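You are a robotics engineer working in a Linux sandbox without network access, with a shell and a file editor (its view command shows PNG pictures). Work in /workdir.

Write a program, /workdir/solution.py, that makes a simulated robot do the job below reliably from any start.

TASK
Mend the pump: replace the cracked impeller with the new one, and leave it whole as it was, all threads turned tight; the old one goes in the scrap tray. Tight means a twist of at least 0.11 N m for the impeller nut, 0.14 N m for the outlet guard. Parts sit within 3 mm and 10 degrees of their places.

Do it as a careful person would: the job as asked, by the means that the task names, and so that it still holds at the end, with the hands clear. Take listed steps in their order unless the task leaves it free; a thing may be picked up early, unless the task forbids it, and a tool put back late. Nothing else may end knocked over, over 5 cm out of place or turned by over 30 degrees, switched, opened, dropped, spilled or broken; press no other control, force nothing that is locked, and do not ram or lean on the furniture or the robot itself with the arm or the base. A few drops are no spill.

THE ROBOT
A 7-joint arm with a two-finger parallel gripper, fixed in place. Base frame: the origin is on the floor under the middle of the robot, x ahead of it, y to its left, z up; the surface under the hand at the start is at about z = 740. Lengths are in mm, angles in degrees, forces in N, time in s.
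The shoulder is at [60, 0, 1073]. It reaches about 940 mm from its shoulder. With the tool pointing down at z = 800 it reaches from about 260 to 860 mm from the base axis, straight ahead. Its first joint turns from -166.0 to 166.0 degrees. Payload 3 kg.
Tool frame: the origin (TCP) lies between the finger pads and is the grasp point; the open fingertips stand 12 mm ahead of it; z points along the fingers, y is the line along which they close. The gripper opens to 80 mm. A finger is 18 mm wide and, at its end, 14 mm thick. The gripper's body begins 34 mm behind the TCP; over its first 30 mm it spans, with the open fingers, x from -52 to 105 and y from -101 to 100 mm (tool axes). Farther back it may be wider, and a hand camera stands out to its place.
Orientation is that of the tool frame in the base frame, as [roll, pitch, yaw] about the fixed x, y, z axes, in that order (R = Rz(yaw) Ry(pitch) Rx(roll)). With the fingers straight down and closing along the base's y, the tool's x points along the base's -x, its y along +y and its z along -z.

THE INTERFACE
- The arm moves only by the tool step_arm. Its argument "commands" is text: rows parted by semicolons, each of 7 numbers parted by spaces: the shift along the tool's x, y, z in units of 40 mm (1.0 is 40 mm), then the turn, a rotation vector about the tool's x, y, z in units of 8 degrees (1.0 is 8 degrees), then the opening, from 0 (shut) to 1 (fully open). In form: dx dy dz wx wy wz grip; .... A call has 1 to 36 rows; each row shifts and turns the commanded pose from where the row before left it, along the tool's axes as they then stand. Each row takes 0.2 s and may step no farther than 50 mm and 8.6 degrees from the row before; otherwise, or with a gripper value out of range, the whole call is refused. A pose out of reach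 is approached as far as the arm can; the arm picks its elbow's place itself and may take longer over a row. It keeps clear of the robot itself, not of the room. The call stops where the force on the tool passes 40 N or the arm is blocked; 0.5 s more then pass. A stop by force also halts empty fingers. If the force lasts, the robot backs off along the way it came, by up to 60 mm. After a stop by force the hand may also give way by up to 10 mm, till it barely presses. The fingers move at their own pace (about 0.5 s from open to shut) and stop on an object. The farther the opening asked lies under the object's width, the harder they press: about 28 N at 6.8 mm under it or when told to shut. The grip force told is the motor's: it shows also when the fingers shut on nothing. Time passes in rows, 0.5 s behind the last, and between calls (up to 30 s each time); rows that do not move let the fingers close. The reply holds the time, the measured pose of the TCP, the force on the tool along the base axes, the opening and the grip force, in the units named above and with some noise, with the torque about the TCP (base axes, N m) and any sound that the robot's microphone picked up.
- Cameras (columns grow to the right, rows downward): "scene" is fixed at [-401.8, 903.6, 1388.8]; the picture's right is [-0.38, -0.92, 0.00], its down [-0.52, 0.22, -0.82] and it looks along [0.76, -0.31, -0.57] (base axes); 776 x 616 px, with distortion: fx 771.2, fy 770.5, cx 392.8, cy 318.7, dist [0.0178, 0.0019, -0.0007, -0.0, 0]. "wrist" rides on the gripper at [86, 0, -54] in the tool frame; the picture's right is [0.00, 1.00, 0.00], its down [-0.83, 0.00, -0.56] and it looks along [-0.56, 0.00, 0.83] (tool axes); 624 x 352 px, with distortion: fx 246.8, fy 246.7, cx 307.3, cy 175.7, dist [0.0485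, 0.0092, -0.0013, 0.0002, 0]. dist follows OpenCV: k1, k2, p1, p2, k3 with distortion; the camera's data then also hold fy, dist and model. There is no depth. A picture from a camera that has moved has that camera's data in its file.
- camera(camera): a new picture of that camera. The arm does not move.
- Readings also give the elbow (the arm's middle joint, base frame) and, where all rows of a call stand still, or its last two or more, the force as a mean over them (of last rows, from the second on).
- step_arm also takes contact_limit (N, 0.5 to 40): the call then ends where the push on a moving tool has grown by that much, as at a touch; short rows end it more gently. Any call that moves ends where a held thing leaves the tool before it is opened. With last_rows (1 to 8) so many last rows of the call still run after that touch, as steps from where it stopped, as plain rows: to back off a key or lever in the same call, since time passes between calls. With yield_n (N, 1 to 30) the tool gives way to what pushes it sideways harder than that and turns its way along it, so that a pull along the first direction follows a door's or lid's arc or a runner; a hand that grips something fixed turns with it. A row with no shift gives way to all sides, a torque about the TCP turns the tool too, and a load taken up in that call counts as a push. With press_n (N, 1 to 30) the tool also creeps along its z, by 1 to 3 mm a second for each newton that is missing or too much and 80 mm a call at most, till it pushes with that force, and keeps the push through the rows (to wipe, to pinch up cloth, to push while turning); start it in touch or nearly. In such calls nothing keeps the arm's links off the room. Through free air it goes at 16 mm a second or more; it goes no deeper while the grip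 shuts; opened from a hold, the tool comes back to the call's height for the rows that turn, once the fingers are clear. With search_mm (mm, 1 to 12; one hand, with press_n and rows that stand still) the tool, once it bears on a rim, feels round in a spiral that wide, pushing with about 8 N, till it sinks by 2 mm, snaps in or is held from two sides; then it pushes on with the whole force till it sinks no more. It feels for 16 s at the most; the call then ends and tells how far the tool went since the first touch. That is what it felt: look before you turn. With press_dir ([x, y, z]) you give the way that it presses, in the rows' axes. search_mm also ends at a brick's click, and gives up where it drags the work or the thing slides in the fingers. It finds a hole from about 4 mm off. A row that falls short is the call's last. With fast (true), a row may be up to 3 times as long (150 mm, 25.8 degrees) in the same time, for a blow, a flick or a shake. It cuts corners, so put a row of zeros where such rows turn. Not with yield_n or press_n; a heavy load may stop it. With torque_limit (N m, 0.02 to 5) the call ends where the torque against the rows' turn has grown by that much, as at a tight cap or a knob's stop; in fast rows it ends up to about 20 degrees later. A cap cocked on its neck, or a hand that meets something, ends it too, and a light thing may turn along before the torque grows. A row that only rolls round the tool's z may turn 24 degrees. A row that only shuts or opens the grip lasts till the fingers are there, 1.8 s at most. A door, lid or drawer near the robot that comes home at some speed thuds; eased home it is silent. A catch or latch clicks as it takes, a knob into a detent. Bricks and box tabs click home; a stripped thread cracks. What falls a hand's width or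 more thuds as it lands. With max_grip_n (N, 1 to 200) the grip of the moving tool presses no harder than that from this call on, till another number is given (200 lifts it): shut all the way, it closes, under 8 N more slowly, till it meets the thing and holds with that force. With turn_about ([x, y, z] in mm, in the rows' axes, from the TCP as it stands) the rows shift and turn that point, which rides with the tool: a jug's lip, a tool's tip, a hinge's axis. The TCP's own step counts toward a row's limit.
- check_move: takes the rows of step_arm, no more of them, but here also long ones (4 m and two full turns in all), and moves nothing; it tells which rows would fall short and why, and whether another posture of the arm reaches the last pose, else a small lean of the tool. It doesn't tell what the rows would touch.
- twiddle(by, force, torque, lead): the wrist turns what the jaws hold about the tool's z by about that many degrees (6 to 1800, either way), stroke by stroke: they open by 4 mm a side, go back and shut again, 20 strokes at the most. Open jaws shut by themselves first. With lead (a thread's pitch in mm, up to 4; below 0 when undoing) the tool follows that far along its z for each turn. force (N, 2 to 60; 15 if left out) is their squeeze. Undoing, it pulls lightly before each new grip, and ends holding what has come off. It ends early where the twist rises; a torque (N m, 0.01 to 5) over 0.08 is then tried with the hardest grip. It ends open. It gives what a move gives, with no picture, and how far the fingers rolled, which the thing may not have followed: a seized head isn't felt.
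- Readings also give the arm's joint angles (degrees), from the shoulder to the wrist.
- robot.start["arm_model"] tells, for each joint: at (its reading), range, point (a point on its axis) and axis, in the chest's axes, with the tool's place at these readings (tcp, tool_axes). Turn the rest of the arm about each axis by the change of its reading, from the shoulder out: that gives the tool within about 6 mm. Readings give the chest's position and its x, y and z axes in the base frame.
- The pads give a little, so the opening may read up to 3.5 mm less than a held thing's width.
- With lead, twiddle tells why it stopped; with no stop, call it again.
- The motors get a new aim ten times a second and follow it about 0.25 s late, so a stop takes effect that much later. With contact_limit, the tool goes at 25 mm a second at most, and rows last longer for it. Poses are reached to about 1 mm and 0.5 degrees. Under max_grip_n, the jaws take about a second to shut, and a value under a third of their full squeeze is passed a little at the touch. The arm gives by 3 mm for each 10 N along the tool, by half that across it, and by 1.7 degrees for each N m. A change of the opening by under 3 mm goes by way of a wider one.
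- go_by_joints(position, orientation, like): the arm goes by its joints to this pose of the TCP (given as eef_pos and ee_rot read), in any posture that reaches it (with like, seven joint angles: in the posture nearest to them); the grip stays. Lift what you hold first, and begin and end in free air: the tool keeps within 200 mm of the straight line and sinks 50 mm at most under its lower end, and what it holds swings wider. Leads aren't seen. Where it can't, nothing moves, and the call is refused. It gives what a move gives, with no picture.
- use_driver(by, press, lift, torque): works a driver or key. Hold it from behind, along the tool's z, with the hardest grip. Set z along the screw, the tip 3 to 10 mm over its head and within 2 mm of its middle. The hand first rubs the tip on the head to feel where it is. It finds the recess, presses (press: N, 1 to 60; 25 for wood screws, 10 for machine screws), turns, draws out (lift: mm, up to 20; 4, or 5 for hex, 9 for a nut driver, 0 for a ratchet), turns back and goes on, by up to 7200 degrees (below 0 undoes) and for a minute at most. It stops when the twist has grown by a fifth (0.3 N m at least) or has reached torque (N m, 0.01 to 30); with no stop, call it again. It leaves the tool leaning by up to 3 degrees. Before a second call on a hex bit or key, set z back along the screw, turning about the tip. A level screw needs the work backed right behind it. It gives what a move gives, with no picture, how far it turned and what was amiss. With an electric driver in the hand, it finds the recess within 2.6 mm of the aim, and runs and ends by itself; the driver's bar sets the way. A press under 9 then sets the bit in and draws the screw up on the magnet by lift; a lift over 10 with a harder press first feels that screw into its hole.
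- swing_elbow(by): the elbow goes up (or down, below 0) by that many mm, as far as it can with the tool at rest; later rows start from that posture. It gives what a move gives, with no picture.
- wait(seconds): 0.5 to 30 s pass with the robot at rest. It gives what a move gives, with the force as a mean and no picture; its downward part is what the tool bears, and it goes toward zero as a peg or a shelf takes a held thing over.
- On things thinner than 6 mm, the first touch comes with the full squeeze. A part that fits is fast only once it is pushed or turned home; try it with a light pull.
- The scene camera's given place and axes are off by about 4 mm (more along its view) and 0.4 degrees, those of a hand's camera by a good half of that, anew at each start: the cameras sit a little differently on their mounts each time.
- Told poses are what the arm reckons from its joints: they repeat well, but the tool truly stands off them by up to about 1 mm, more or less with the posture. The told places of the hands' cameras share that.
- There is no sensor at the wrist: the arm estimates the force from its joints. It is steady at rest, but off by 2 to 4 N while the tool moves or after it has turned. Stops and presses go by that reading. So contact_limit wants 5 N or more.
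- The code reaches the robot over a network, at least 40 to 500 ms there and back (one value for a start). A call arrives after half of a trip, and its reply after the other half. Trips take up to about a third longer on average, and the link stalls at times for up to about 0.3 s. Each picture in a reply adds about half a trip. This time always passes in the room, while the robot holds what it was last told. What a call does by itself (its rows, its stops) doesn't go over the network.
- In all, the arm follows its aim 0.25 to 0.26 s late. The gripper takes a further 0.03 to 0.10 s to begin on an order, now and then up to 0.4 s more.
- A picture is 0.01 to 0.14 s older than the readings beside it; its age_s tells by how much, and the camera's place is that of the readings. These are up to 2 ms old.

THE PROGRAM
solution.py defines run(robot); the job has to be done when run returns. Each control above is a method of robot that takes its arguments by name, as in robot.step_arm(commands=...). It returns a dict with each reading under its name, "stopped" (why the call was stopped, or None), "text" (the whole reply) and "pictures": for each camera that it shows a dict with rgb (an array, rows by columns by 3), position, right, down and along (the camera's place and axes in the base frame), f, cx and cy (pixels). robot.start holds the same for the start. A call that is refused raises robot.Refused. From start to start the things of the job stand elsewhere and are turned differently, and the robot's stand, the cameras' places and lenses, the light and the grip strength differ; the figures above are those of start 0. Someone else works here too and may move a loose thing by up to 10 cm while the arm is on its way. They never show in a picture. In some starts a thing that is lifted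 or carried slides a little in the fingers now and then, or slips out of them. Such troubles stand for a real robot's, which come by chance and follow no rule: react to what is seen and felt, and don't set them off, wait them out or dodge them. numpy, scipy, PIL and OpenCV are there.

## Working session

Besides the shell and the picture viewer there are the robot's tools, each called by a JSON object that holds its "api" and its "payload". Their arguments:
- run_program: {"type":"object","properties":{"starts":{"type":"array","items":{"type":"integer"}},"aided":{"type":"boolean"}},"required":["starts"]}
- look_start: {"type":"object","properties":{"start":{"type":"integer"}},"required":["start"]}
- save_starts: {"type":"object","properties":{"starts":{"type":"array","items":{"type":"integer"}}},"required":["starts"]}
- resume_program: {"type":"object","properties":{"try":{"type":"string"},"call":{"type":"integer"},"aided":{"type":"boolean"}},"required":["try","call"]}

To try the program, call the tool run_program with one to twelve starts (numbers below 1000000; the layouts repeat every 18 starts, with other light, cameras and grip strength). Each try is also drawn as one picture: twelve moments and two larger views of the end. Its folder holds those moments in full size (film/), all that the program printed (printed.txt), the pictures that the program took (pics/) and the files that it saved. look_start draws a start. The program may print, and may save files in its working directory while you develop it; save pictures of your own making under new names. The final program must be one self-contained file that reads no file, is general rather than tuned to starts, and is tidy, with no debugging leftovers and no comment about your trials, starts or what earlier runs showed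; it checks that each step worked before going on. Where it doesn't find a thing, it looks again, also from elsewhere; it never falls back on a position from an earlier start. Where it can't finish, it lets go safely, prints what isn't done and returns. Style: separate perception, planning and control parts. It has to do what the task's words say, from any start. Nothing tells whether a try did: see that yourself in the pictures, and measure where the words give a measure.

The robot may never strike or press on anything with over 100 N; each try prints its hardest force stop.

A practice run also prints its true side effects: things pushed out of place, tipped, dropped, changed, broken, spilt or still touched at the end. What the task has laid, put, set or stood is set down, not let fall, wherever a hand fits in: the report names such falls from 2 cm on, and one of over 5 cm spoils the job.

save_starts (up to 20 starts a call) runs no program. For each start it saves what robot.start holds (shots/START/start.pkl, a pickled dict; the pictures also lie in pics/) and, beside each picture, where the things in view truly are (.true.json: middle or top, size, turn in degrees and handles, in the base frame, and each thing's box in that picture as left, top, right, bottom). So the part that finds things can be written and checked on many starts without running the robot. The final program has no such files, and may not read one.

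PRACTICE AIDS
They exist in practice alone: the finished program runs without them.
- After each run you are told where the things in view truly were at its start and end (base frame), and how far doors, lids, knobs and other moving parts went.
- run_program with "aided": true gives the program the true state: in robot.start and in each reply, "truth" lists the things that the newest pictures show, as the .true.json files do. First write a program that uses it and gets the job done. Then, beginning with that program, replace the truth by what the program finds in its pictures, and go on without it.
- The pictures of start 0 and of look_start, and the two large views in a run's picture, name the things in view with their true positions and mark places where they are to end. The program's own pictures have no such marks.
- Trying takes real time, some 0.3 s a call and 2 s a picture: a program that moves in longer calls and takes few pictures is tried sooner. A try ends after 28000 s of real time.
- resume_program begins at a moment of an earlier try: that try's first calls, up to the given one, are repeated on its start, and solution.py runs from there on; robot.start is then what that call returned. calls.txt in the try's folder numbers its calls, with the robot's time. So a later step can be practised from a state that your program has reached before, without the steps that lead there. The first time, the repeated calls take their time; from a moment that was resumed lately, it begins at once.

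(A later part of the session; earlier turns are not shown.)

```bash
cd /workdir; ls; ls src dev; cat src/a_head.py src/b_shapes.py
```

```text
dev
pics
runs
shots
solution.py
src
start0
dev:
aided1.py
aided2.py
cal.py
core0.py
e1.py
e10.py
e11.py
e12.py
e13.py
e14.py
e2.py
e3.py
e4.py
e5.py
e6.py
e7.py
e8.py
e9.py
fk.py
geo_guard.py
geo_imp.py
inl.py
lib.py
lib0.py
mk2.py
mont.py
mounts.pkl
ortho.py
test_find.py
zoom.py

src:
a_head.py
b_shapes.py
c_see.py
"""Mend the pump: swap its cracked impeller for the new one and scrap the old one.

The file has four parts: the shapes of the things, perception (pictures to poses), planning
(poses to spots, grasps and paths) and control (the arm, its skills and the job itself).
Lengths are in mm and angles in degrees, in the robot's base frame unless said otherwise.
"""
import copy
import itertools
from collections import namedtuple

import cv2
import numpy as np
from scipy import ndimage
from scipy.spatial import ConvexHull
from scipy.spatial.transform import Rotation

UP = np.array([0.0, 0.0, 1.0])


def unit(v):
    v = np.asarray(v, float)
    return v / np.maximum(np.linalg.norm(v, axis=-1, keepdims=True), 1e-9)


def turn(vector):
    """The rotation matrix of a rotation vector in degrees."""
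    return Rotation.from_rotvec(np.array(vector, float), degrees=True).as_matrix()


def polar(radius, angle, z=0.0):
    radius, angle, z = np.broadcast_arrays(radius, np.radians(angle), z)
    return np.stack([radius * np.cos(angle), radius * np.sin(angle), z], -1)


def bearing(v):
    return float(np.degrees(np.arctan2(v[1], v[0])))


def wrap(angle, period=360.0):
    return (angle + period / 2) % period - period / 2


def span(a, b):
    """The distance between two points, seen from above."""
    return float(np.hypot(a[0] - b[0], a[1] - b[1]))


def at_height(point, z):
    return np.array([point[0], point[1], z], float)


def swing_to(axis, start=UP):
    """The rotation vector of the shortest turn that takes `start` to `axis`."""
    normal = np.cross(start, axis)
    if np.linalg.norm(normal) < 1e-6:
        normal = np.cross(start, [1.0, 0.0, 0.0]) * 1e-6
    return unit(normal) * np.degrees(np.arccos(np.clip(np.dot(start, axis), -1, 1)))


class Pose(namedtuple('Pose', 'place axes')):
    """A frame: its origin, and its x, y and z axes as the columns of a matrix."""

    @staticmethod
    def upright(place, yaw=0.0):
        return Pose(np.array(place, float), turn(UP * yaw))

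    def point(self, local):
        return np.asarray(local, float) @ self.axes.T + self.place

    def local(self, point):
        return (np.asarray(point, float) - self.place) @ self.axes

    def carry(self, inner):
        return Pose(self.point(inner.place), self.axes @ inner.axes)

    def relative(self, outer):
        return Pose(self.local(outer.place), self.axes.T @ outer.axes)

    @property
    def axis(self):
        return self.axes[:, 2]

    @property
    def tilt(self):
        return float(np.degrees(np.arccos(np.clip(self.axes[2, 2], -1, 1))))

    @property
    def yaw(self):
        return bearing(turn(-swing_to(self.axis)) @ self.axes[:, 0])


# ------------------------------------------------------------------------------------------------
# Shapes
# ------------------------------------------------------------------------------------------------

class Shape:
    """The edges and the bulk of a thing; its origin is the middle of its foot, z its axis.

    tubes: (inner radius, outer radius, foot, top); rings: painted or thin circles (radius, z);
    lines and the convex `vane` come `count` times round the axis.
    """

    def __init__(self, tubes=(), rings=(), lines=(), vane=None, count=1, spacing=3.0):
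        self.tubes, self.count = tubes, count
        self.faces = None if vane is None else ConvexHull(vane).equations
        points, tangents = [], []
        for radius, z in [(r, z) for tube in tubes for r in tube[:2] for z in tube[2:] if r] + list(rings):
            angles = np.linspace(0, 360, max(16, int(2 * np.pi * radius / spacing)), endpoint=False)
            points.append(polar(radius, angles, z))
            tangents.append(polar(1.0, angles + 90))
        for k, line in itertools.product(range(count), lines):
            a, b = np.array(line, float) @ turn(UP * 360 * k / count).T
            n = max(2, int(np.linalg.norm(b - a) / spacing))
            points.append(a + np.outer((np.arange(n) + 0.5) / n, b - a))
            tangents.append(np.tile(unit(b - a), (n, 1)))
        self.points, self.tangents = np.vstack(points), np.vstack(tangents)
        self.radius = np.hypot(*self.points[:, :2].T).max()
        self.height = self.points[:, 2].max()
        self.spacing = spacing

    def contains(self, points, skin=0.2):
        r, z = np.hypot(points[..., 0], points[..., 1]), points[..., 2]
        inside = np.zeros(r.shape, bool)
        for inner, outer, foot, top in self.tubes:
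            inside |= (r > inner + skin * (inner > 0)) & (r < outer - skin) & (z > foot + skin) & (z < top - skin)
        if self.faces is not None:
            folded = polar(r, wrap(np.degrees(np.arctan2(points[..., 1], points[..., 0])), 360 / self.count), z)
            inside |= np.all(folded @ self.faces[:, :3].T + self.faces[:, 3] < -skin, -1)
        return inside

    def outline(self, eye):
        """The edge points and their tangents that are seen from `eye`, all in the own frame."""
        points, tangents = [self.points], [self.tangents]
        for _, outer, foot, top in self.tubes:
            graze = np.degrees(np.arccos(min(1.0, outer / max(np.hypot(*eye[:2]), 1e-6))))
            heights = np.arange(foot + self.spacing / 2, top, self.spacing)
            for side in (-graze, graze) if graze > 0 else ():
                points.append(polar(outer, bearing(eye) + side, heights))
                tangents.append(np.tile(UP, (len(heights), 1)))
        points, tangents = np.vstack(points), np.vstack(tangents)
        if self.tubes:
            steps = np.r_[np.arange(0.8, 8, 0.8), np.arange(8, 2 * self.radius, 2.0)]
            seen = ~self.contains(points[:, None] + steps[:, None] * unit(eye - points)[:, None]).any(1)
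            points, tangents = points[seen], tangents[seen]
        return points, tangents


def rectangle(half_x, half_y, z, corner):
    """Two sides of a rectangle with cut corners; a half turn gives the other two."""
    return [[(half_x, corner - half_y, z), (half_x, half_y - corner, z)],
            [(corner - half_x, half_y, z), (half_x - corner, half_y, z)]]


BLADE = polar([9.3, 9.3, 35, 36, 35], [-26, 27, -19, 0, 19], [1.5, 13.3, 2.5, 6.7, 11])
IMPELLER = Shape(tubes=[(4.6, 10, 0, 25)], vane=BLADE, count=6, spacing=2.0,
                 lines=BLADE[[[0, 2], [2, 3], [3, 4], [4, 1], [1, 2]]])
GUARD = Shape(tubes=[(45.4, 49.8, 0, 42), (0, 16.9, 41, 60.8)], rings=[(27.8, 42), (31, 42)], count=18,
              lines=[[(a, y, 42), (b, y, 42)] for a, b in ((19, 27), (32, 45)) for y in (-1.35, 1.35)],
              spacing=4.0)
NUT = Shape(tubes=[(3.3, 11.4, 0, 14)], rings=[(4.7, 14), (4.7, 0)], spacing=1.5)
PLATE = Shape(lines=rectangle(68, 60.5, 0, 6), count=2)
TRAY = Shape(lines=rectangle(70, 60, 30, 10), count=2)

# Colours as (hue from, hue to, least saturation), once the picture is balanced on its greys.
RED, ORANGE, TAN, BLUE = (-12, 14, 0.35), (16, 30, 0.5), (30, 48, 0.28), (200, 230, 0.4)

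# grip: height of the TCP over the foot when held; width: across the jaws; pitch: of its thread;
# seat: height of the foot over the bench when fitted; spokes: (height, inner and outer radius).
Part = namedtuple('Part', 'name shape colour spokes grip width pitch seat')
OUTLET_GUARD = Part('outlet guard', GUARD, None, (42, 19, 45), 56.0, 34.0, 4.0, 70.0)
IMPELLER_NUT = Part('impeller nut', NUT, RED, None, 13.5, 22.5, 1.0, 92.0)
OLD_IMPELLER = Part('cracked impeller', IMPELLER, TAN, (8, 15, 35), 27.0, 19.0, 0.0, 67.0)
NEW_IMPELLER = Part('new impeller', IMPELLER, None, (8, 15, 35), 27.0, 19.0, 0.0, 67.0)

FINGER_PROFILE = [(-1, 13), (15, 13), (-1, -12), (8, -36), (34, -36), (28, -16)]
EDGE_CONTRAST = 0.03
SURE = 0.55
```

```bash
cd /workdir; cat src/c_see.py
```

```text
# ------------------------------------------------------------------------------------------------
# Perception
# ------------------------------------------------------------------------------------------------

def sample(image, pixels, order=cv2.INTER_LINEAR):
    """The image's values at an array of pixel positions of any shape."""
    flat = pixels.reshape(-1, 2).astype(np.float32)
    grid = np.resize(flat, (len(flat) // 1024 + 1, 1024, 2))
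    values = cv2.remap(image, grid, None, order, borderMode=cv2.BORDER_REPLICATE)
    return values.reshape(-1, *image.shape[2:])[:len(flat)].reshape(pixels.shape[:-1] + image.shape[2:])


class View:
    """A picture with its camera. A wrist picture also has the tool's pose and the jaws' opening."""

    def __init__(self, picture, tool=None, opening=0.0, mount=np.zeros(6)):
        self.image = cv2.GaussianBlur(np.asarray(picture['rgb'], np.float32), (0, 0), 0.6)
        pixels = self.image[::4, ::4].reshape(-1, 3)
        greys = pixels[(pixels.min(1) > 0.7 * pixels.max(1)) & (pixels.max(1) > 50)]
        self.hsv = cv2.cvtColor(self.image / np.median(greys if len(greys) else pixels + 1, 0), cv2.COLOR_RGB2HSV)
        self.size = np.array(self.image.shape[1::-1])
        self.focal = np.array([picture['f'], picture.get('fy', picture['f'])], float)
        self.middle = np.array([picture['cx'], picture['cy']], float)
        self.distortion = np.array(picture.get('dist', np.zeros(5)), float)
        axes = np.array([picture['right'], picture['down'], picture['along']], float).T
        self.camera = Pose(np.array(picture['position'], float), axes)
        self.tool, self.clear, self.grains = tool, np.ones(self.image.shape[:2], np.uint8), {}
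        if tool is not None:
            self.camera = self.remounted(mount)
            for side in (-1, 1):
                corners = [(x, side * (opening / 2 + y), z) for x in (-10.5, 10.5) for y, z in FINGER_PROFILE]
                hull = cv2.convexHull(self.project(tool.point(corners)).round().astype(np.int32))
                cv2.fillConvexPoly(self.clear, hull, 0)

    def remounted(self, mount):
        """The camera's pose after a shift and a turn of its mount, both along the tool's axes."""
        shift, twist = mount.reshape(2, 3) @ self.tool.axes.T
        return Pose(self.camera.place + shift, turn(twist) @ self.camera.axes)

    def project(self, points, camera=None):
        local = (camera or self.camera).local(points)
        depth = np.maximum(local[..., 2], 1.0)
        x, y = np.clip(local[..., 0] / depth, -3, 3), np.clip(local[..., 1] / depth, -3, 3)
        k1, k2, p1, p2, k3 = self.distortion
        r2 = x * x + y * y
        bend = np.maximum(1 + r2 * (k1 + r2 * (k2 + r2 * k3)), 0.7)
        return self.middle + self.focal * np.stack([x * bend + 2 * p1 * x * y + p2 * (r2 + 2 * x * x),
                                                    y * bend + 2 * p2 * x * y + p1 * (r2 + 2 * y * y)], -1)

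    def ray(self, pixel):
        scaled = (np.asarray(pixel, float) - self.middle) / self.focal
        x, y = cv2.undistortPoints(scaled.reshape(1, 1, 2), np.eye(3), self.distortion)[0, 0]
        return unit(self.camera.axes @ [x, y, 1.0])

    def hit(self, pixel, z):
        ray = self.ray(pixel)
        return self.camera.place + ray * (z - self.camera.place[2]) / min(ray[2], -1e-3)

    def shows(self, pixels):
        inside = np.all((pixels > 2) & (pixels < self.size - 3), -1)
        return inside & (sample(self.clear, pixels, cv2.INTER_NEAREST) > 0)

    def flatten(self, points):
        """The picture laid onto a grid of points, and where on the grid it has something to show."""
        pixels = self.project(points)
        return sample(self.image, pixels), self.shows(pixels)

    def tinted(self, points, colour):
        """Which of these points show in the colour, and which show at all."""
        pixels = self.project(points)
        hue, saturation, value = np.moveaxis(sample(self.hsv, pixels, cv2.INTER_NEAREST), -1, 0)
        shown = self.shows(pixels)
        return shown & ((hue - colour[0]) % 360 < colour[1] - colour[0]) & (saturation > colour[2]) & (value > 0.1), shown

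    def grain(self, blur):
        """The way the edges run at each pixel, as a vector at twice the angle of their normal."""
        if blur not in self.grains:
            level = cv2.GaussianBlur(self.image.mean(2), (0, 0), 4)[..., None] + 20
            gx, gy = (cv2.Sobel(self.image, -1, *d) / 8 / level for d in ((1, 0), (0, 1)))
            xx, yy, xy = (cv2.GaussianBlur(p.sum(2), (0, 0), 0.7) for p in (gx * gx, gy * gy, gx * gy))
            field = np.dstack([xx - yy, 2 * xy]) / (xx + yy + EDGE_CONTRAST ** 2)[..., None]
            self.grains[blur] = cv2.GaussianBlur(field, (0, 0), blur) if blur else field
        return self.grains[blur]

    def normals(self, points, tangents):
        pixels = self.project(points)
        return pixels, unit(self.project(points + 0.2 * tangents) - pixels)[..., ::-1] * [-1, 1]

    def agreement(self, points, tangents, blur=0):
        """For each edge point: 1 on a like edge in the picture, about 0 elsewhere; and if it shows."""
        pixels, normal = self.normals(points, tangents)
        grain, nx, ny = sample(self.grain(blur), pixels), normal[..., 0], normal[..., 1]
        shown = self.shows(pixels)
        return (grain[..., 0] * (nx * nx - ny * ny) + grain[..., 1] * 2 * nx * ny) * shown, shown

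    def nearest_edges(self, points, tangents, reach):
        """The picture's edges within `reach` pixels of these: their places, normals and weights."""
        pixels, normal = self.normals(points, tangents)
        along, steps = normal[:, ::-1] * [1, -1], np.arange(-reach - 1, reach + 1.01, 0.5)
        profile = sum(sample(self.image, (pixels + k * along)[:, None] + steps[:, None] * normal[:, None],
                             cv2.INTER_CUBIC) for k in (-1, 0, 1)) / 3
        slope = np.linalg.norm(profile[:, 2:] - profile[:, :-2], axis=-1) / (profile.mean((1, 2))[:, None] + 20)
        before, here, after, steps = slope[:, :-2], slope[:, 1:-1], slope[:, 2:], steps[2:-2]
        peaks = (here >= before) & (here > after)
        best = np.arange(len(pixels)), np.argmax(peaks * np.sqrt(here) * np.exp(-(steps / reach) ** 2), 1)
        bulge = np.minimum(before[best] - 2 * here[best] + after[best], -1e-9)
        offset = steps[best[1]] + np.clip(0.25 * (before[best] - after[best]) / bulge, -0.25, 0.25)
        weight = peaks.any(1) * self.shows(pixels) * here[best] / (here[best] + 2 * EDGE_CONTRAST)
        return pixels + offset[:, None] * normal, normal, weight


def edges_of(shape, pose, view):
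    points, tangents = shape.outline(pose.local(view.camera.place))
    return pose.point(points), tangents @ pose.axes.T


def likeness(shape, pose, views):
    """How well the pictures show the shape at this pose: near 1 if fully, near 0 if not at all."""
    scores, shown = np.hstack([view.agreement(*edges_of(shape, pose, view)) for view in views])
    return float(scores.sum() / max(shown.sum(), 0.5 * len(shown)))


def fit(shape, pose, views, slack, reaches=(4, 3, 2, 1.5), axes=np.eye(3), mount_slack=np.zeros(6)):
    """Draws a pose onto the pictures' edges; returns it with the correction of the camera's mount.

    slack: how far the pose may be off, as shifts along and turns about `axes` (0 holds one fast).
    """
    scale = np.r_[slack, mount_slack]
    free = np.flatnonzero(scale)
    pivot = pose.point([0, 0, shape.height / 2])

    def unpack(x):
        change = np.zeros(12)
        change[free] = x * scale[free]
        twist = turn(axes @ change[3:6])
        return Pose(pivot + twist @ (pose.place - pivot) + axes @ change[:3], twist @ pose.axes), change[6:]

    def cameras(mount):
        return [view.remounted(mount) if mount.any() else view.camera for view in views]

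    def misses(x, matches):
        trial, mount = unpack(x)
        return np.concatenate([((view.project(trial.point(points), camera) - targets) * normal).sum(1)
                               for view, camera, (points, targets, normal, _) in zip(views, cameras(mount), matches)])

    x = np.zeros(len(free))
    for reach in reaches:
        (trial, mount), matches = unpack(x), []
        for view, camera in zip(views, cameras(mount)):
            moved = copy.copy(view)
            moved.camera = camera
            points, tangents = edges_of(shape, trial, moved)
            matches.append((trial.local(points), *moved.nearest_edges(points, tangents, reach)))
        strength = np.concatenate([match[3] for match in matches])
        miss = misses(x, matches)
        slopes = np.stack([misses(x + 1e-3 * e, matches) - miss for e in np.eye(len(x))], 1) / 1e-3
        step = np.zeros(len(x))
        for width in (reach, reach / 2, reach / 3, reach / 3):
            weighted = slopes.T * strength / (1 + ((miss + slopes @ step) / width) ** 2)
            step = -np.linalg.solve(weighted @ slopes + 2 * np.eye(len(x)), weighted @ miss + 2 * x)
        x = x + step
    return unpack(x)


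def plan_grid(middle, half, cell, axes=np.eye(3)):
    k = np.arange(-round(half / cell), round(half / cell) + 1) * cell
    return np.asarray(middle, float) + k[None, :, None] * axes[:, 0] + k[:, None, None] * axes[:, 1]


def correlate(image, kernel):
    return cv2.filter2D(image.astype(np.float32), -1, kernel.astype(np.float32), borderType=cv2.BORDER_CONSTANT)


def rosette(view, grid, count, inner, outer):
    """How much the picture looks like `count` bright spokes round each grid point (complex)."""
    cell = np.linalg.norm(grid[0, 1] - grid[0, 0])
    image, shown = view.flatten(grid)
    shade = np.log(image.mean(2) + 8)
    shade = (shade - cv2.GaussianBlur(shade, (0, 0), np.pi * (inner + outer) / (2 * count * cell))) * shown
    k = np.arange(-int(outer / cell), int(outer / cell) + 1) * cell
    offsets = k[None] + 1j * k[:, None]
    ring = (abs(offsets) > inner) & (abs(offsets) < outer)
    ring, phase = ring / ring.sum(), count * np.angle(offsets)
    wave = correlate(shade, ring * np.cos(phase)) + 1j * correlate(shade, ring * np.sin(phase))
    return wave / np.sqrt(np.maximum(correlate(shade ** 2, ring), 0) + 0.03 ** 2)


def summits(score, spread, most):
    """The indices of the highest local maxima of a map."""
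    found = np.argwhere((score == ndimage.maximum_filter(score, spread)) & (score > 0))
    return sorted(map(tuple, found), key=lambda index: -score[index])[:most]


def disc_share(mask, radius, cell):
    k = np.arange(-int(radius / cell), int(radius / cell) + 1) * cell
    disc = np.hypot(k[None], k[:, None]) <= radius
    return correlate(mask, disc / disc.sum())


def hints(part, views, middle, half, heights, most=4):
    """Places where the part may stand, best first, with its foot at one of these heights."""
    shape, cell, found = part.shape, 1.5, []
    lift = part.spokes[0] if part.spokes else shape.height / 2
    for z in heights:
        grid = plan_grid(at_height(middle, z + lift), half + shape.radius, cell)
        total, count = 0.0, 0.0
        for view in views:
            tinted, shown = view.tinted(grid, part.colour or BLUE)
            if part.spokes:
                cue = abs(rosette(view, grid, shape.count, *part.spokes[1:]))
            else:
                cue = np.maximum(disc_share(tinted, 11, cell) - 1.5 * disc_share(tinted, 32, cell), 0)
            if part.spokes and part.colour:
                cue *= np.minimum(1.0, 3 * disc_share(tinted, shape.radius, cell))
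            total, count = total + cue, count + disc_share(shown, shape.radius, cell)
        score = total / np.maximum(count, max(0.6, 0.4 * len(views)))
        found += [(score[index], grid[index] - UP * lift) for index in summits(score, 15, most)]
    places = []
    for _, place in sorted(found, key=lambda hint: -hint[0]):
        if span(place, middle) <= 1.42 * half and all(np.linalg.norm(place - other) > 12 for other in places):
            places.append(place)
    return places[:most]


def slide(shape, pose, views, shifts, blur, thinning=2):
    """The best of these shifts of the pose, with its score."""
    scores, shown, count = 0.0, 0, 0
    for view in views:
        points, tangents = (a[::thinning] for a in edges_of(shape, pose, view))
        score, seen = view.agreement(points + shifts[:, None], tangents, blur)
        scores, shown, count = scores + score.sum(1), shown + seen.sum(1), count + len(points)
    scores = scores / np.maximum(shown, 0.5 * count)
    return scores.max(), Pose(pose.place + shifts[scores.argmax()], pose.axes)


def colour_fits(part, pose, views):
    """Whether the thing at this pose has the part's colour; the pale parts are neither red nor tan."""
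    skin = pose.point(polar(8.0, np.arange(0, 360, 20), np.c_[[0.15, 0.5, 0.9]] * part.shape.height))
    if part.shape is IMPELLER:
        skin = pose.point(polar(np.c_[[20.0, 28.0]], np.arange(0, 360, 60), 7.0))
    tinted, shown = np.sum([np.sum(view.tinted(skin, part.colour or TAN), (1, 2)) for view in views], 0)
    return (tinted > 0.4 * shown) == (part.colour is not None) or part.shape is GUARD


def find_standing(part, views, middle, half, heights):
    """The likeness and the pose of the part, if it stands about upright near there."""
    shape, best = part.shape, (0.0, None)
    spins = np.arange(0, 360 / shape.count, 180 / shape.radius * 1.5) if shape.count > 1 else [0.0]
    shifts = plan_grid(np.zeros(3), 6, 1.5).reshape(-1, 3)
    for place in hints(part, views, middle, half, heights):
        pose = max((slide(shape, Pose.upright(place, spin), views, shifts, 1.0) for spin in spins),
                   key=lambda trial: trial[0])[1]
        pose, _ = fit(shape, pose, views, [3, 3, 0, 0, 0, 5 * (shape.count > 1)], (3, 2, 1.5))
        score = likeness(shape, pose, views) * colour_fits(part, pose, views)
        if score > best[0]:
            best = score, pose
        if score > SURE:
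            break
    return best
```

```bash
cd /workdir; cat dev/aided2.py; cat dev/lib.py dev/cal.py
```

```text
import numpy as np, pickle
from scipy.spatial.transform import Rotation as Rot
Z=np.array([0,0,1.]); U=np.array([1,-1,0])/2**.5; V=np.array([1,1,0])/2**.5
def att(yaw,lean=(0,0,0)):
    return Rot.from_rotvec(np.array(lean,float),degrees=True).as_matrix()@Rot.from_euler('xyz',[180,0,yaw],degrees=True).as_matrix()
def az(p): return np.degrees(np.arctan2(p[1],p[0]-60))
class Lost(Exception): pass
class Arm:
    def __init__(s,robot): s.robot=robot; s.r=robot.start; s.grip=1.0; s.k=0; s.holding=None; s.truth={}; s.note(robot.start)
    def note(s,r):
        for x in r.get('truth',[]):
            if 'centre' in x: 
                o=s.truth.get(x['name'])
                if o and x['name']!=s.holding and np.linalg.norm(np.array(o['centre'])-x['centre'])>8: print('   MOVED',x['name'],o['centre'],'->',x['centre'],x['yaw'],x['tilt'],'t',s.r['t'])
                s.truth[x['name']]=x
            elif x['name']=='scrap tray': s.truth['tray']=dict(x,centre=x['top'])
    @property
    def pos(s): return np.array(s.r['eef_pos'],float)
    @property
    def R(s): return Rot.from_euler('xyz',s.r['ee_rot'],degrees=True).as_matrix()
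    @property
    def lean(s):
        z=s.R[:,2]; ax=np.cross(-Z,z); n=np.linalg.norm(ax)
        return ax/max(n,1e-9)*np.degrees(np.arctan2(n,-z[2]))
    @property
    def yaw(s):
        x=Rot.from_rotvec(-s.lean,degrees=True).as_matrix()@s.R[:,0]
        y=np.degrees(np.arctan2(x[1],x[0])); est=180+az(s.pos)-s.r['joint angles'][6]
        return y+360*round((est-y)/360)
    def rows(s,rows,**k):
        for i in range(0,len(rows),36):
            s.r=r=s.robot.step_arm(commands=';'.join(' '.join(f'{v:.5f}' for v in q) for q in rows[i:i+36]),**k)
            s.note(r)
            ex={q:r[q] for q in r if q not in KNOWN and not q.startswith('stopped in row')}
            if ex: print('   EXTRA',r['t'],str(ex)[:150])
            if s.holding and (r['width']<8 or 'left the tool' in (r['stopped'] or '')):
                print('   LOST',s.holding,r['t'],r['eef_pos'],r['width'],r['stopped']); raise Lost()
            if r['stopped']: return r['stopped']
    def move(s,p,yaw=None,lean=(0,0,0),step=40,**k):
        p=np.array(p,float); p0,y0,l0=s.pos,s.yaw,s.lean; lean=np.array(lean,float)
        if yaw is None: yaw=y0
        n=int(max(1,np.ceil(np.linalg.norm(p-p0)/step),np.ceil(np.hypot(yaw-y0,np.linalg.norm(lean-l0))/8)))
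        rows=[];Rc=s.R
        for i in range(1,n+1):
            Rn=att(y0+(yaw-y0)*i/n,l0+(lean-l0)*i/n)
            rows.append([*(Rc.T@(p-p0)/n/40),*(Rot.from_matrix(Rc.T@Rn).as_rotvec(degrees=True)/8),s.grip]); Rc=Rn
        st=s.rows(rows,**k)
        if st and not k: print('   STOP',st,s.r['eef_pos'])
        return st
    def settle(s,p,yaw,lean=(0,0,0),tol=0.5):
        for i in range(5):
            if np.linalg.norm(s.pos-p)<tol and abs(s.yaw-yaw)<0.7 and np.linalg.norm(s.lean-lean)<0.5: break
            s.move(p,yaw,lean)
    def roll(s,d,per=8,lead=0,**k):
        n=int(np.ceil(abs(d)/per)); y=s.yaw
        st=s.rows([[0,0,lead*d/360/n/40,0,0,d/n/8,s.grip]]*n,**k)
        return y-s.yaw,st
    def sink(s,d,step=2,**k):
        n=int(np.ceil(abs(d)/step)); v=s.R.T@(-Z*d)/n/40
        return s.rows([[*v,0,0,0,s.grip]]*n,**k)
    def jaws(s,w,**k):
        s.grip=w/80; s.rows([[0]*6+[s.grip]],**k); return s.r['width']
    def snap(s,tag,cam='wrist'):
        r=s.robot.camera(camera=cam); s.note(r)
        d=dict(r['pictures'][cam]); d.update(eef_pos=s.r['eef_pos'],ee_rot=s.r['ee_rot'],truth=r.get('truth'),width=s.r['width'],joints=s.r['joint angles'],holding=s.holding)
        pickle.dump(d,open(f'{s.k:02d}_{tag}.pkl','wb')); s.k+=1
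    def at(s,n): return np.array(s.truth[n]['centre'])*[1,1,0]
    def inhand(s,tag):
        s.snap(tag); x=s.truth[s.holding]
        print('   inhand',tag,s.holding,np.round(s.R.T@(x['centre']-s.pos),1),'yaw',round((x['yaw']-s.yaw)%360),'tilt',x['tilt'],'w',s.r['width'],'t',s.r['t'])
KNOWN={'stopped','text','t','eef_pos','ee_rot','ft_force','mean force','wrist_torque','width','finger_force','joint angles','elbow','chest position','chest axes','truth','pictures',"joints allow a turn about the tool's z of"}
def unscrew(a,name,g,z,pitch,opening):
    y0=180+az(g)-100
    a.move(g+Z*(z+30),y0); a.jaws(opening); a.settle(g+Z*(z+20),y0)
    a.snap('pre_'+name[-3:]); a.sink(20,contact_limit=7)
    tot=0
    for i in range(12):
        w=a.jaws(0,max_grip_n=200)
        d,st=a.roll(-280,lead=pitch); tot+=d
        p=a.pos; f=a.r['ft_force']
        st=a.sink(-7,step=1.5,contact_limit=7)
        print('  undo',name,round(tot),w,a.r['finger_force'],p,f,'pull',round(a.pos[2]-p[2],1),bool(st),a.r['ft_force'])
        if not st: a.holding=name; return
        a.jaws(opening); a.roll(a.yaw-y0,per=24); a.settle(g+Z*(z-tot*pitch/360),y0,tol=0.6)
    raise Exception('stuck')
def screw(a,name,g,z,pitch,opening):
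    y0=180+az(g)+190
    a.move(g+Z*a.pos[2],180+az(g)); a.inhand('over_'+name[-3:]); a.roll(a.yaw-y0,per=24)
    a.settle(g+Z*(z+20),y0); a.inhand('low_'+name[-3:])
    off=a.at(name)-a.pos*[1,1,0]
    if np.linalg.norm(off)>1.2: a.settle(g-off+Z*(z+20),y0)
    a.sink(28,step=1.5,contact_limit=6); a.inhand('touch_'+name[-3:]); print('  touch',a.pos,a.truth[name]['centre'])
    z0=a.pos[2]; a.sink(0.7); tot=0
    for i in range(9 if pitch==1 else 3):
        d,st=a.roll(250,lead=pitch if tot*pitch/360<5.5 else 0); tot+=d; w=[]
        for k in range(6):
            d,st=a.roll(6,per=6); tot+=d; w.append(a.r['width'])
            if k in (0,2) and pitch>1: a.snap('stall')
        print('  do',name,round(tot),a.pos,a.r['ft_force'],w,a.r['finger_force'],a.truth[name]['yaw'])
        a.holding=None; a.jaws(opening); a.roll(a.yaw-y0,per=24); a.settle(g+Z*max(z,z0-0.5-min(tot*pitch/360,6)),y0,tol=0.6); a.jaws(0,max_grip_n=26)
    a.jaws(opening,max_grip_n=200)
    a.holding=None; a.jaws(opening); a.sink(-40,step=20); a.move(g+Z*(z+45),180+az(g)); a.snap('done_'+name[-3:]); print('  ',a.truth[name])
def put(a,p,z,yaw,opening,high,lean=(0,0,0)):
    name=a.holding
    a.sink(a.pos[2]-high,step=15); a.inhand('lift_'+name[-3:])
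    if abs(a.yaw-yaw)>60: a.roll(a.yaw-yaw,per=24)
    a.move(p+Z*high,yaw,lean,step=30); a.inhand('above_'+name[-3:])
    a.move(p+Z*(z+18),yaw,lean,step=25); a.sink(28,contact_limit=6); a.inhand('down_'+name[-3:])
    a.holding=None; a.jaws(opening); a.sink(-45,step=20); a.snap('put_'+name[-3:]); a.move(p+Z*high,yaw,lean)
def pick(a,name,z,yaw,opening,high):
    p=a.at(name); a.grip=1; a.move(p+Z*high,yaw); a.snap('far_'+name[-3:])
    for i in range(3):
        p=a.at(name); a.move(p+Z*(z+45),yaw); a.snap('near_'+name[-3:])
        if np.linalg.norm(a.at(name)-p)<3: break
        a.move(p+Z*high,yaw); a.move(a.at(name)+Z*high,yaw)
    a.jaws(opening); a.settle(p+Z*(z+18),yaw); a.snap('pre_'+name[-3:]); st=a.sink(18,contact_limit=7)
    if st: print('  bumped',a.pos)
    a.jaws(0); a.holding=name; a.inhand('grip_'+name[-3:]); a.sink(a.pos[2]-high,step=20); a.inhand('lift_'+name[-3:])
def yaw_for(p,g,obst):
    best=None
    for d in range(-90,200,10):
        yaw=180+az(p)+d; R=att(yaw); c=1e9
        for o,r in obst:
            q=R.T@(o-p); c=min(c,np.hypot(max(0,q[0]-105,-52-q[0]),max(0,abs(q[1])-101))-r)
        sc=min(c,15)-abs(d)*0.02
        if best is None or sc>best[0]: best=(sc,yaw)
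    return best[1]
def retry(a,name,f):
    for i in range(3):
        try: return f(i)
        except Lost:
            a.holding=None; a.snap('lost'); a.robot.wait(seconds=2); a.snap('lost'); a.snap('lost','scene'); print('   AFTERLOSS',a.truth[name])
            a.grip=1; a.move(a.pos*[1,1,0]+Z*940); a.snap('lost')
            if a.truth[name]['tilt']>10: raise
def job(a):
    g=a.at('outlet guard'); nat=180+az(g)
    if az(a.pos)>115:
        pol=lambda A,r,z: np.array([60+r*np.cos(np.radians(A)),r*np.sin(np.radians(A)),z])
        p=a.pos; y=y0=a.yaw; r0=np.hypot(p[0]-60,p[1]); a0=az(p); A,H,ca,cr,ym=170,1400,225,80,60
        for q,yq in [(pol((a0+A)/2,r0+30,p[2]),y0+40),(pol(A,r0,p[2]),y0+90),(pol(A,r0-60,H),y0+90),(pol(ca,cr,H),y0+ym),(pol(50,300,H),230),(pol(50,470,1100),230)]:
            a.move(q,a.yaw+yq-y,step=30); y=yq
    a.r=a.robot.swing_elbow(by=300); print('elbow',a.r['joint angles'],a.r['elbow'],a.r['t'])
    a.move(g-V*60+Z*1040,nat); a.snap('survey'); a.snap('scene','scene'); print('survey',a.r['joint angles'])
    p=g-V*90+U*200+Z*1020; a.move(p,180+az(p)); a.snap('survey')
    p=g-V*90-U*180+Z*1020; a.move(p,180+az(p)); a.snap('survey')
    a.move(g+Z*950,nat); a.snap('cal')
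    a.move(g+Z*905,nat); a.snap('cal')
    for d in (-90,90,180):
        a.roll(a.yaw-nat-d,per=24); a.snap('cal')
    a.roll(180,per=24)
    def spots():
        n=a.at('new impeller'); t=a.at('tray')
        spots=[g+U*u+V*v for u,v in [(300,-110),(190,-120),(300,20),(190,30),(150,-125),(0,-135),(-60,-135)]]
        return n,t,spots
    corners=[(g+U*u+V*v,3) for u in (-68,-34,0,34,68) for v in (-60,-30,0,30,60)]
    def obst(but): return corners+[(a.at(k),r) for k,r in (('outlet guard',52),) if k!=but]
    def zof(n,d): return a.truth[n]['foot_top_z'][0]+d
    def f(i):
        if i==0: unscrew(a,'outlet guard',g,867,4,50)
        else: pick(a,'outlet guard',zof('outlet guard',57),180+az(a.at('outlet guard')),55,925)
        n,t,sp=spots()
        pg=[p for p in sp if np.linalg.norm(p-n)>125 and np.linalg.norm(p-t)>160][0]
        put(a,pg,797,180+az(pg),55,925); a.snap('scene','scene')
    retry(a,'outlet guard',f)
    a.grip=1; a.move(g+Z*925,nat); a.snap('open'); a.move(g+Z*885,nat); a.snap('open'); a.roll(-180,per=24); a.snap('open'); a.roll(180,per=24)
    def f(i):
        if i==0: unscrew(a,'impeller nut',g,845.5,1,40)
        else: pick(a,'impeller nut',zof('impeller nut',13.5),nat,40,875)
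        n,t,sp=spots(); pg=a.at('outlet guard')
        pn=[p for p in sp[1:]+sp[:1] if np.linalg.norm(p-n)>80 and np.linalg.norm(p-pg)>130 and np.linalg.norm(p-t)>130][0]
        put(a,pn,753.5,yaw_for(pn,g,obst('')),40,875); a.snap('scene','scene')
    retry(a,'impeller nut',f)
    def f(i):
        pick(a,'cracked impeller',zof('cracked impeller',27.5),nat,36,885)
        a.snap('scene','scene'); t=a.at('tray'); r=(t-[60,0,0]); rr=np.linalg.norm(r)
        put(a,t,773,180+az(t),40,885,np.cross(r/rr,Z)*np.clip((rr-770)/4.2,0,30)); a.snap('scene','scene')
    retry(a,'cracked impeller',f)
    a.grip=1; a.move(g+Z*885,nat); a.snap('shaft')
    def f(i):
        a.snap('scene','scene'); n=a.at('new impeller'); y=yaw_for(n,g,obst(''))
        pick(a,'new impeller',zof('new impeller',27.5),y,36,885)
        y=a.yaw+(-45-a.truth['new impeller']['yaw']); y+=60*round((nat-y)/60)
        a.move(g+Z*885,y,step=30); a.settle(g+Z*873,y); a.inhand('over_imp')
        off=a.at('new impeller')-a.pos*[1,1,0]
        if np.linalg.norm(off)>1.2: a.settle(g-off+Z*873,y)
        a.sink(48,contact_limit=7); a.inhand('in_imp'); a.holding=None; a.jaws(36); a.sink(-45,step=20); a.snap('fitted'); print('  ',a.truth['new impeller'])
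    retry(a,'new impeller',f)
    a.snap('scene','scene')
    def f(i):
        pick(a,'impeller nut',zof('impeller nut',13.5),yaw_for(a.at('impeller nut'),g,obst('')),40,875)
        screw(a,'impeller nut',g,845.5,1,40)
    retry(a,'impeller nut',f)
    a.move(g+Z*925); a.snap('scene','scene')
    def f(i):
        pick(a,'outlet guard',zof('outlet guard',57),180+az(a.at('outlet guard')),55,925)
        screw(a,'outlet guard',g,867,4,50)
    retry(a,'outlet guard',f)
    a.move(g+Z*960); a.snap('scene','scene'); print('DONE')
def run(robot):
    import contextlib,io,traceback
    a=Arm(robot); buf=io.StringIO()
    with contextlib.redirect_stdout(buf):
        try: job(a)
        except Exception: print(traceback.format_exc()[-600:])
    open('log.txt','w').write(buf.getvalue())
    print('\n'.join([l[:200] for l in buf.getvalue().splitlines() if any(k in l for k in ('LOST','AFTERLOSS','MOVED','STOP','bumped','DONE','Error','Exception'))][:8]))
import glob,pickle,sys,os,json,time
for _f in sorted(glob.glob('/workdir/src/[a-e]_*.py')): exec(compile(open(_f).read(),_f,'exec'))
np.set_printoptions(suppress=True,linewidth=170,precision=2)
def load(f,mount=np.zeros(6)):
    c=pickle.load(open(f,'rb'))
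    if c['rgb'].shape[0]>500: v=View(c)
    else: v=View(c,Pose(np.array(c['eef_pos'],float),Rotation.from_euler('xyz',c['ee_rot'],degrees=True).as_matrix()),c['width'],mount)
    v.truth={x['name']:x for x in (c.get('truth') or []) if 'centre' in x}; v.holding=c.get('holding'); v.file=f
    return v
def files(run,tag): return sorted(glob.glob(f'{run}/*_{tag}.pkl'),key=lambda f:int(os.path.basename(f).split('_')[0]))
def tpose(t): return Pose.upright([*t['centre'][:2],t['foot_top_z'][0]],t['yaw'])
def overlay(v,shape,pose,size=380,half=None,dots=True):
    P=pose.point([0,0,shape.height/2]); u=v.project(P); s=(half or shape.radius*1.35+5)*v.focal[0]/v.camera.local(P)[2]; k=size/2/s
    im=cv2.warpAffine(v.image[:,:,::-1].copy(),np.array([[k,0,size/2-k*u[0]],[0,k,size/2-k*u[1]]]),(size,size),flags=cv2.INTER_CUBIC)
    im=np.ascontiguousarray((255*np.clip(im/np.percentile(im,99.5),0,1)**0.8).astype(np.uint8))
    if dots:
        uv=v.project(edges_of(shape,pose,v)[0])
        for q,ok in zip((uv-u)*k+size/2,v.shows(uv)): cv2.circle(im,tuple(int(round(a)) for a in q),1,(0,255,0) if ok else (0,0,255),-1)
    return im
def label(im,t): cv2.putText(im,t,(3,14),0,0.45,(255,255,0),1); return im
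def sheet(ims,cols,out='/tmp/a.png'):
    ims=list(ims)
    while len(ims)%cols: ims.append(np.zeros_like(ims[0]))
    cv2.imwrite(out,np.vstack([np.hstack(ims[i:i+cols]) for i in range(0,len(ims),cols)]))
RUNS=sorted(glob.glob('/workdir/runs/025_start*'))+['/workdir/runs/015_start5']
import sys; sys.path.insert(0,'/workdir/dev')
from lib import *
out={}
for run in RUNS:
    t0=time.time(); V=[load(f) for f in files(run,'cal')]; t=V[0].truth['outlet guard']; A=[];B=[];ph=0
    for v in V:
        g=plan_grid([*t['centre'][:2],852],60,0.75); h=rosette(v,g,18,19,45); i=summits(abs(h),9,1)[0]; ph+=h[i]
        A.append(np.c_[np.eye(2),-v.tool.axes[:2,:2]]); B.append(g[i][:2])
    y=np.linalg.lstsq(np.vstack(A),np.concatenate(B),rcond=None)[0]; m0=np.r_[y[2:],0,0,0,0]
    V=[load(f,m0) for f in files(run,'cal')]
    p,m=fit(GUARD,Pose.upright([*y[:2],810],np.degrees(np.angle(ph))/18),V,[3,3,0,0,0,5],(4,3,2,1.5,1.5),mount_slack=[2,2,2,.25,.25,.25]); m=m+m0
    V=[load(f,m) for f in files(run,'cal')]
    pl,_=fit(PLATE,Pose.upright([*p.place[:2],800],-45),V,[1,1,3,0,0,5])
    print(run[-7:],p.place[:2]-t['centre'][:2],round(wrap(p.yaw+45,20),2),m,round(likeness(GUARD,p,V),2),'plate',pl.place-p.place,round(pl.yaw,1),round(likeness(PLATE,pl,V),2),round(time.time()-t0,1))
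    out[run]=(p.place,m)
pickle.dump(out,open('/workdir/dev/mounts.pkl','wb'))
ims=[]
for f in files(run,'cal')[:1]+files(run,'grip_nut')+files(run,'grip_ard')+files(run,'pre_ler')[:1]:
    v=load(f,m); im=v.image[:,:,::-1].clip(0,255).astype(np.uint8).copy(); cs,_=cv2.findContours(1-v.clear,cv2.RETR_LIST,cv2.CHAIN_APPROX_NONE); cv2.drawContours(im,cs,-1,(0,255,0),1); ims.append(im)
sheet(ims,2)
```

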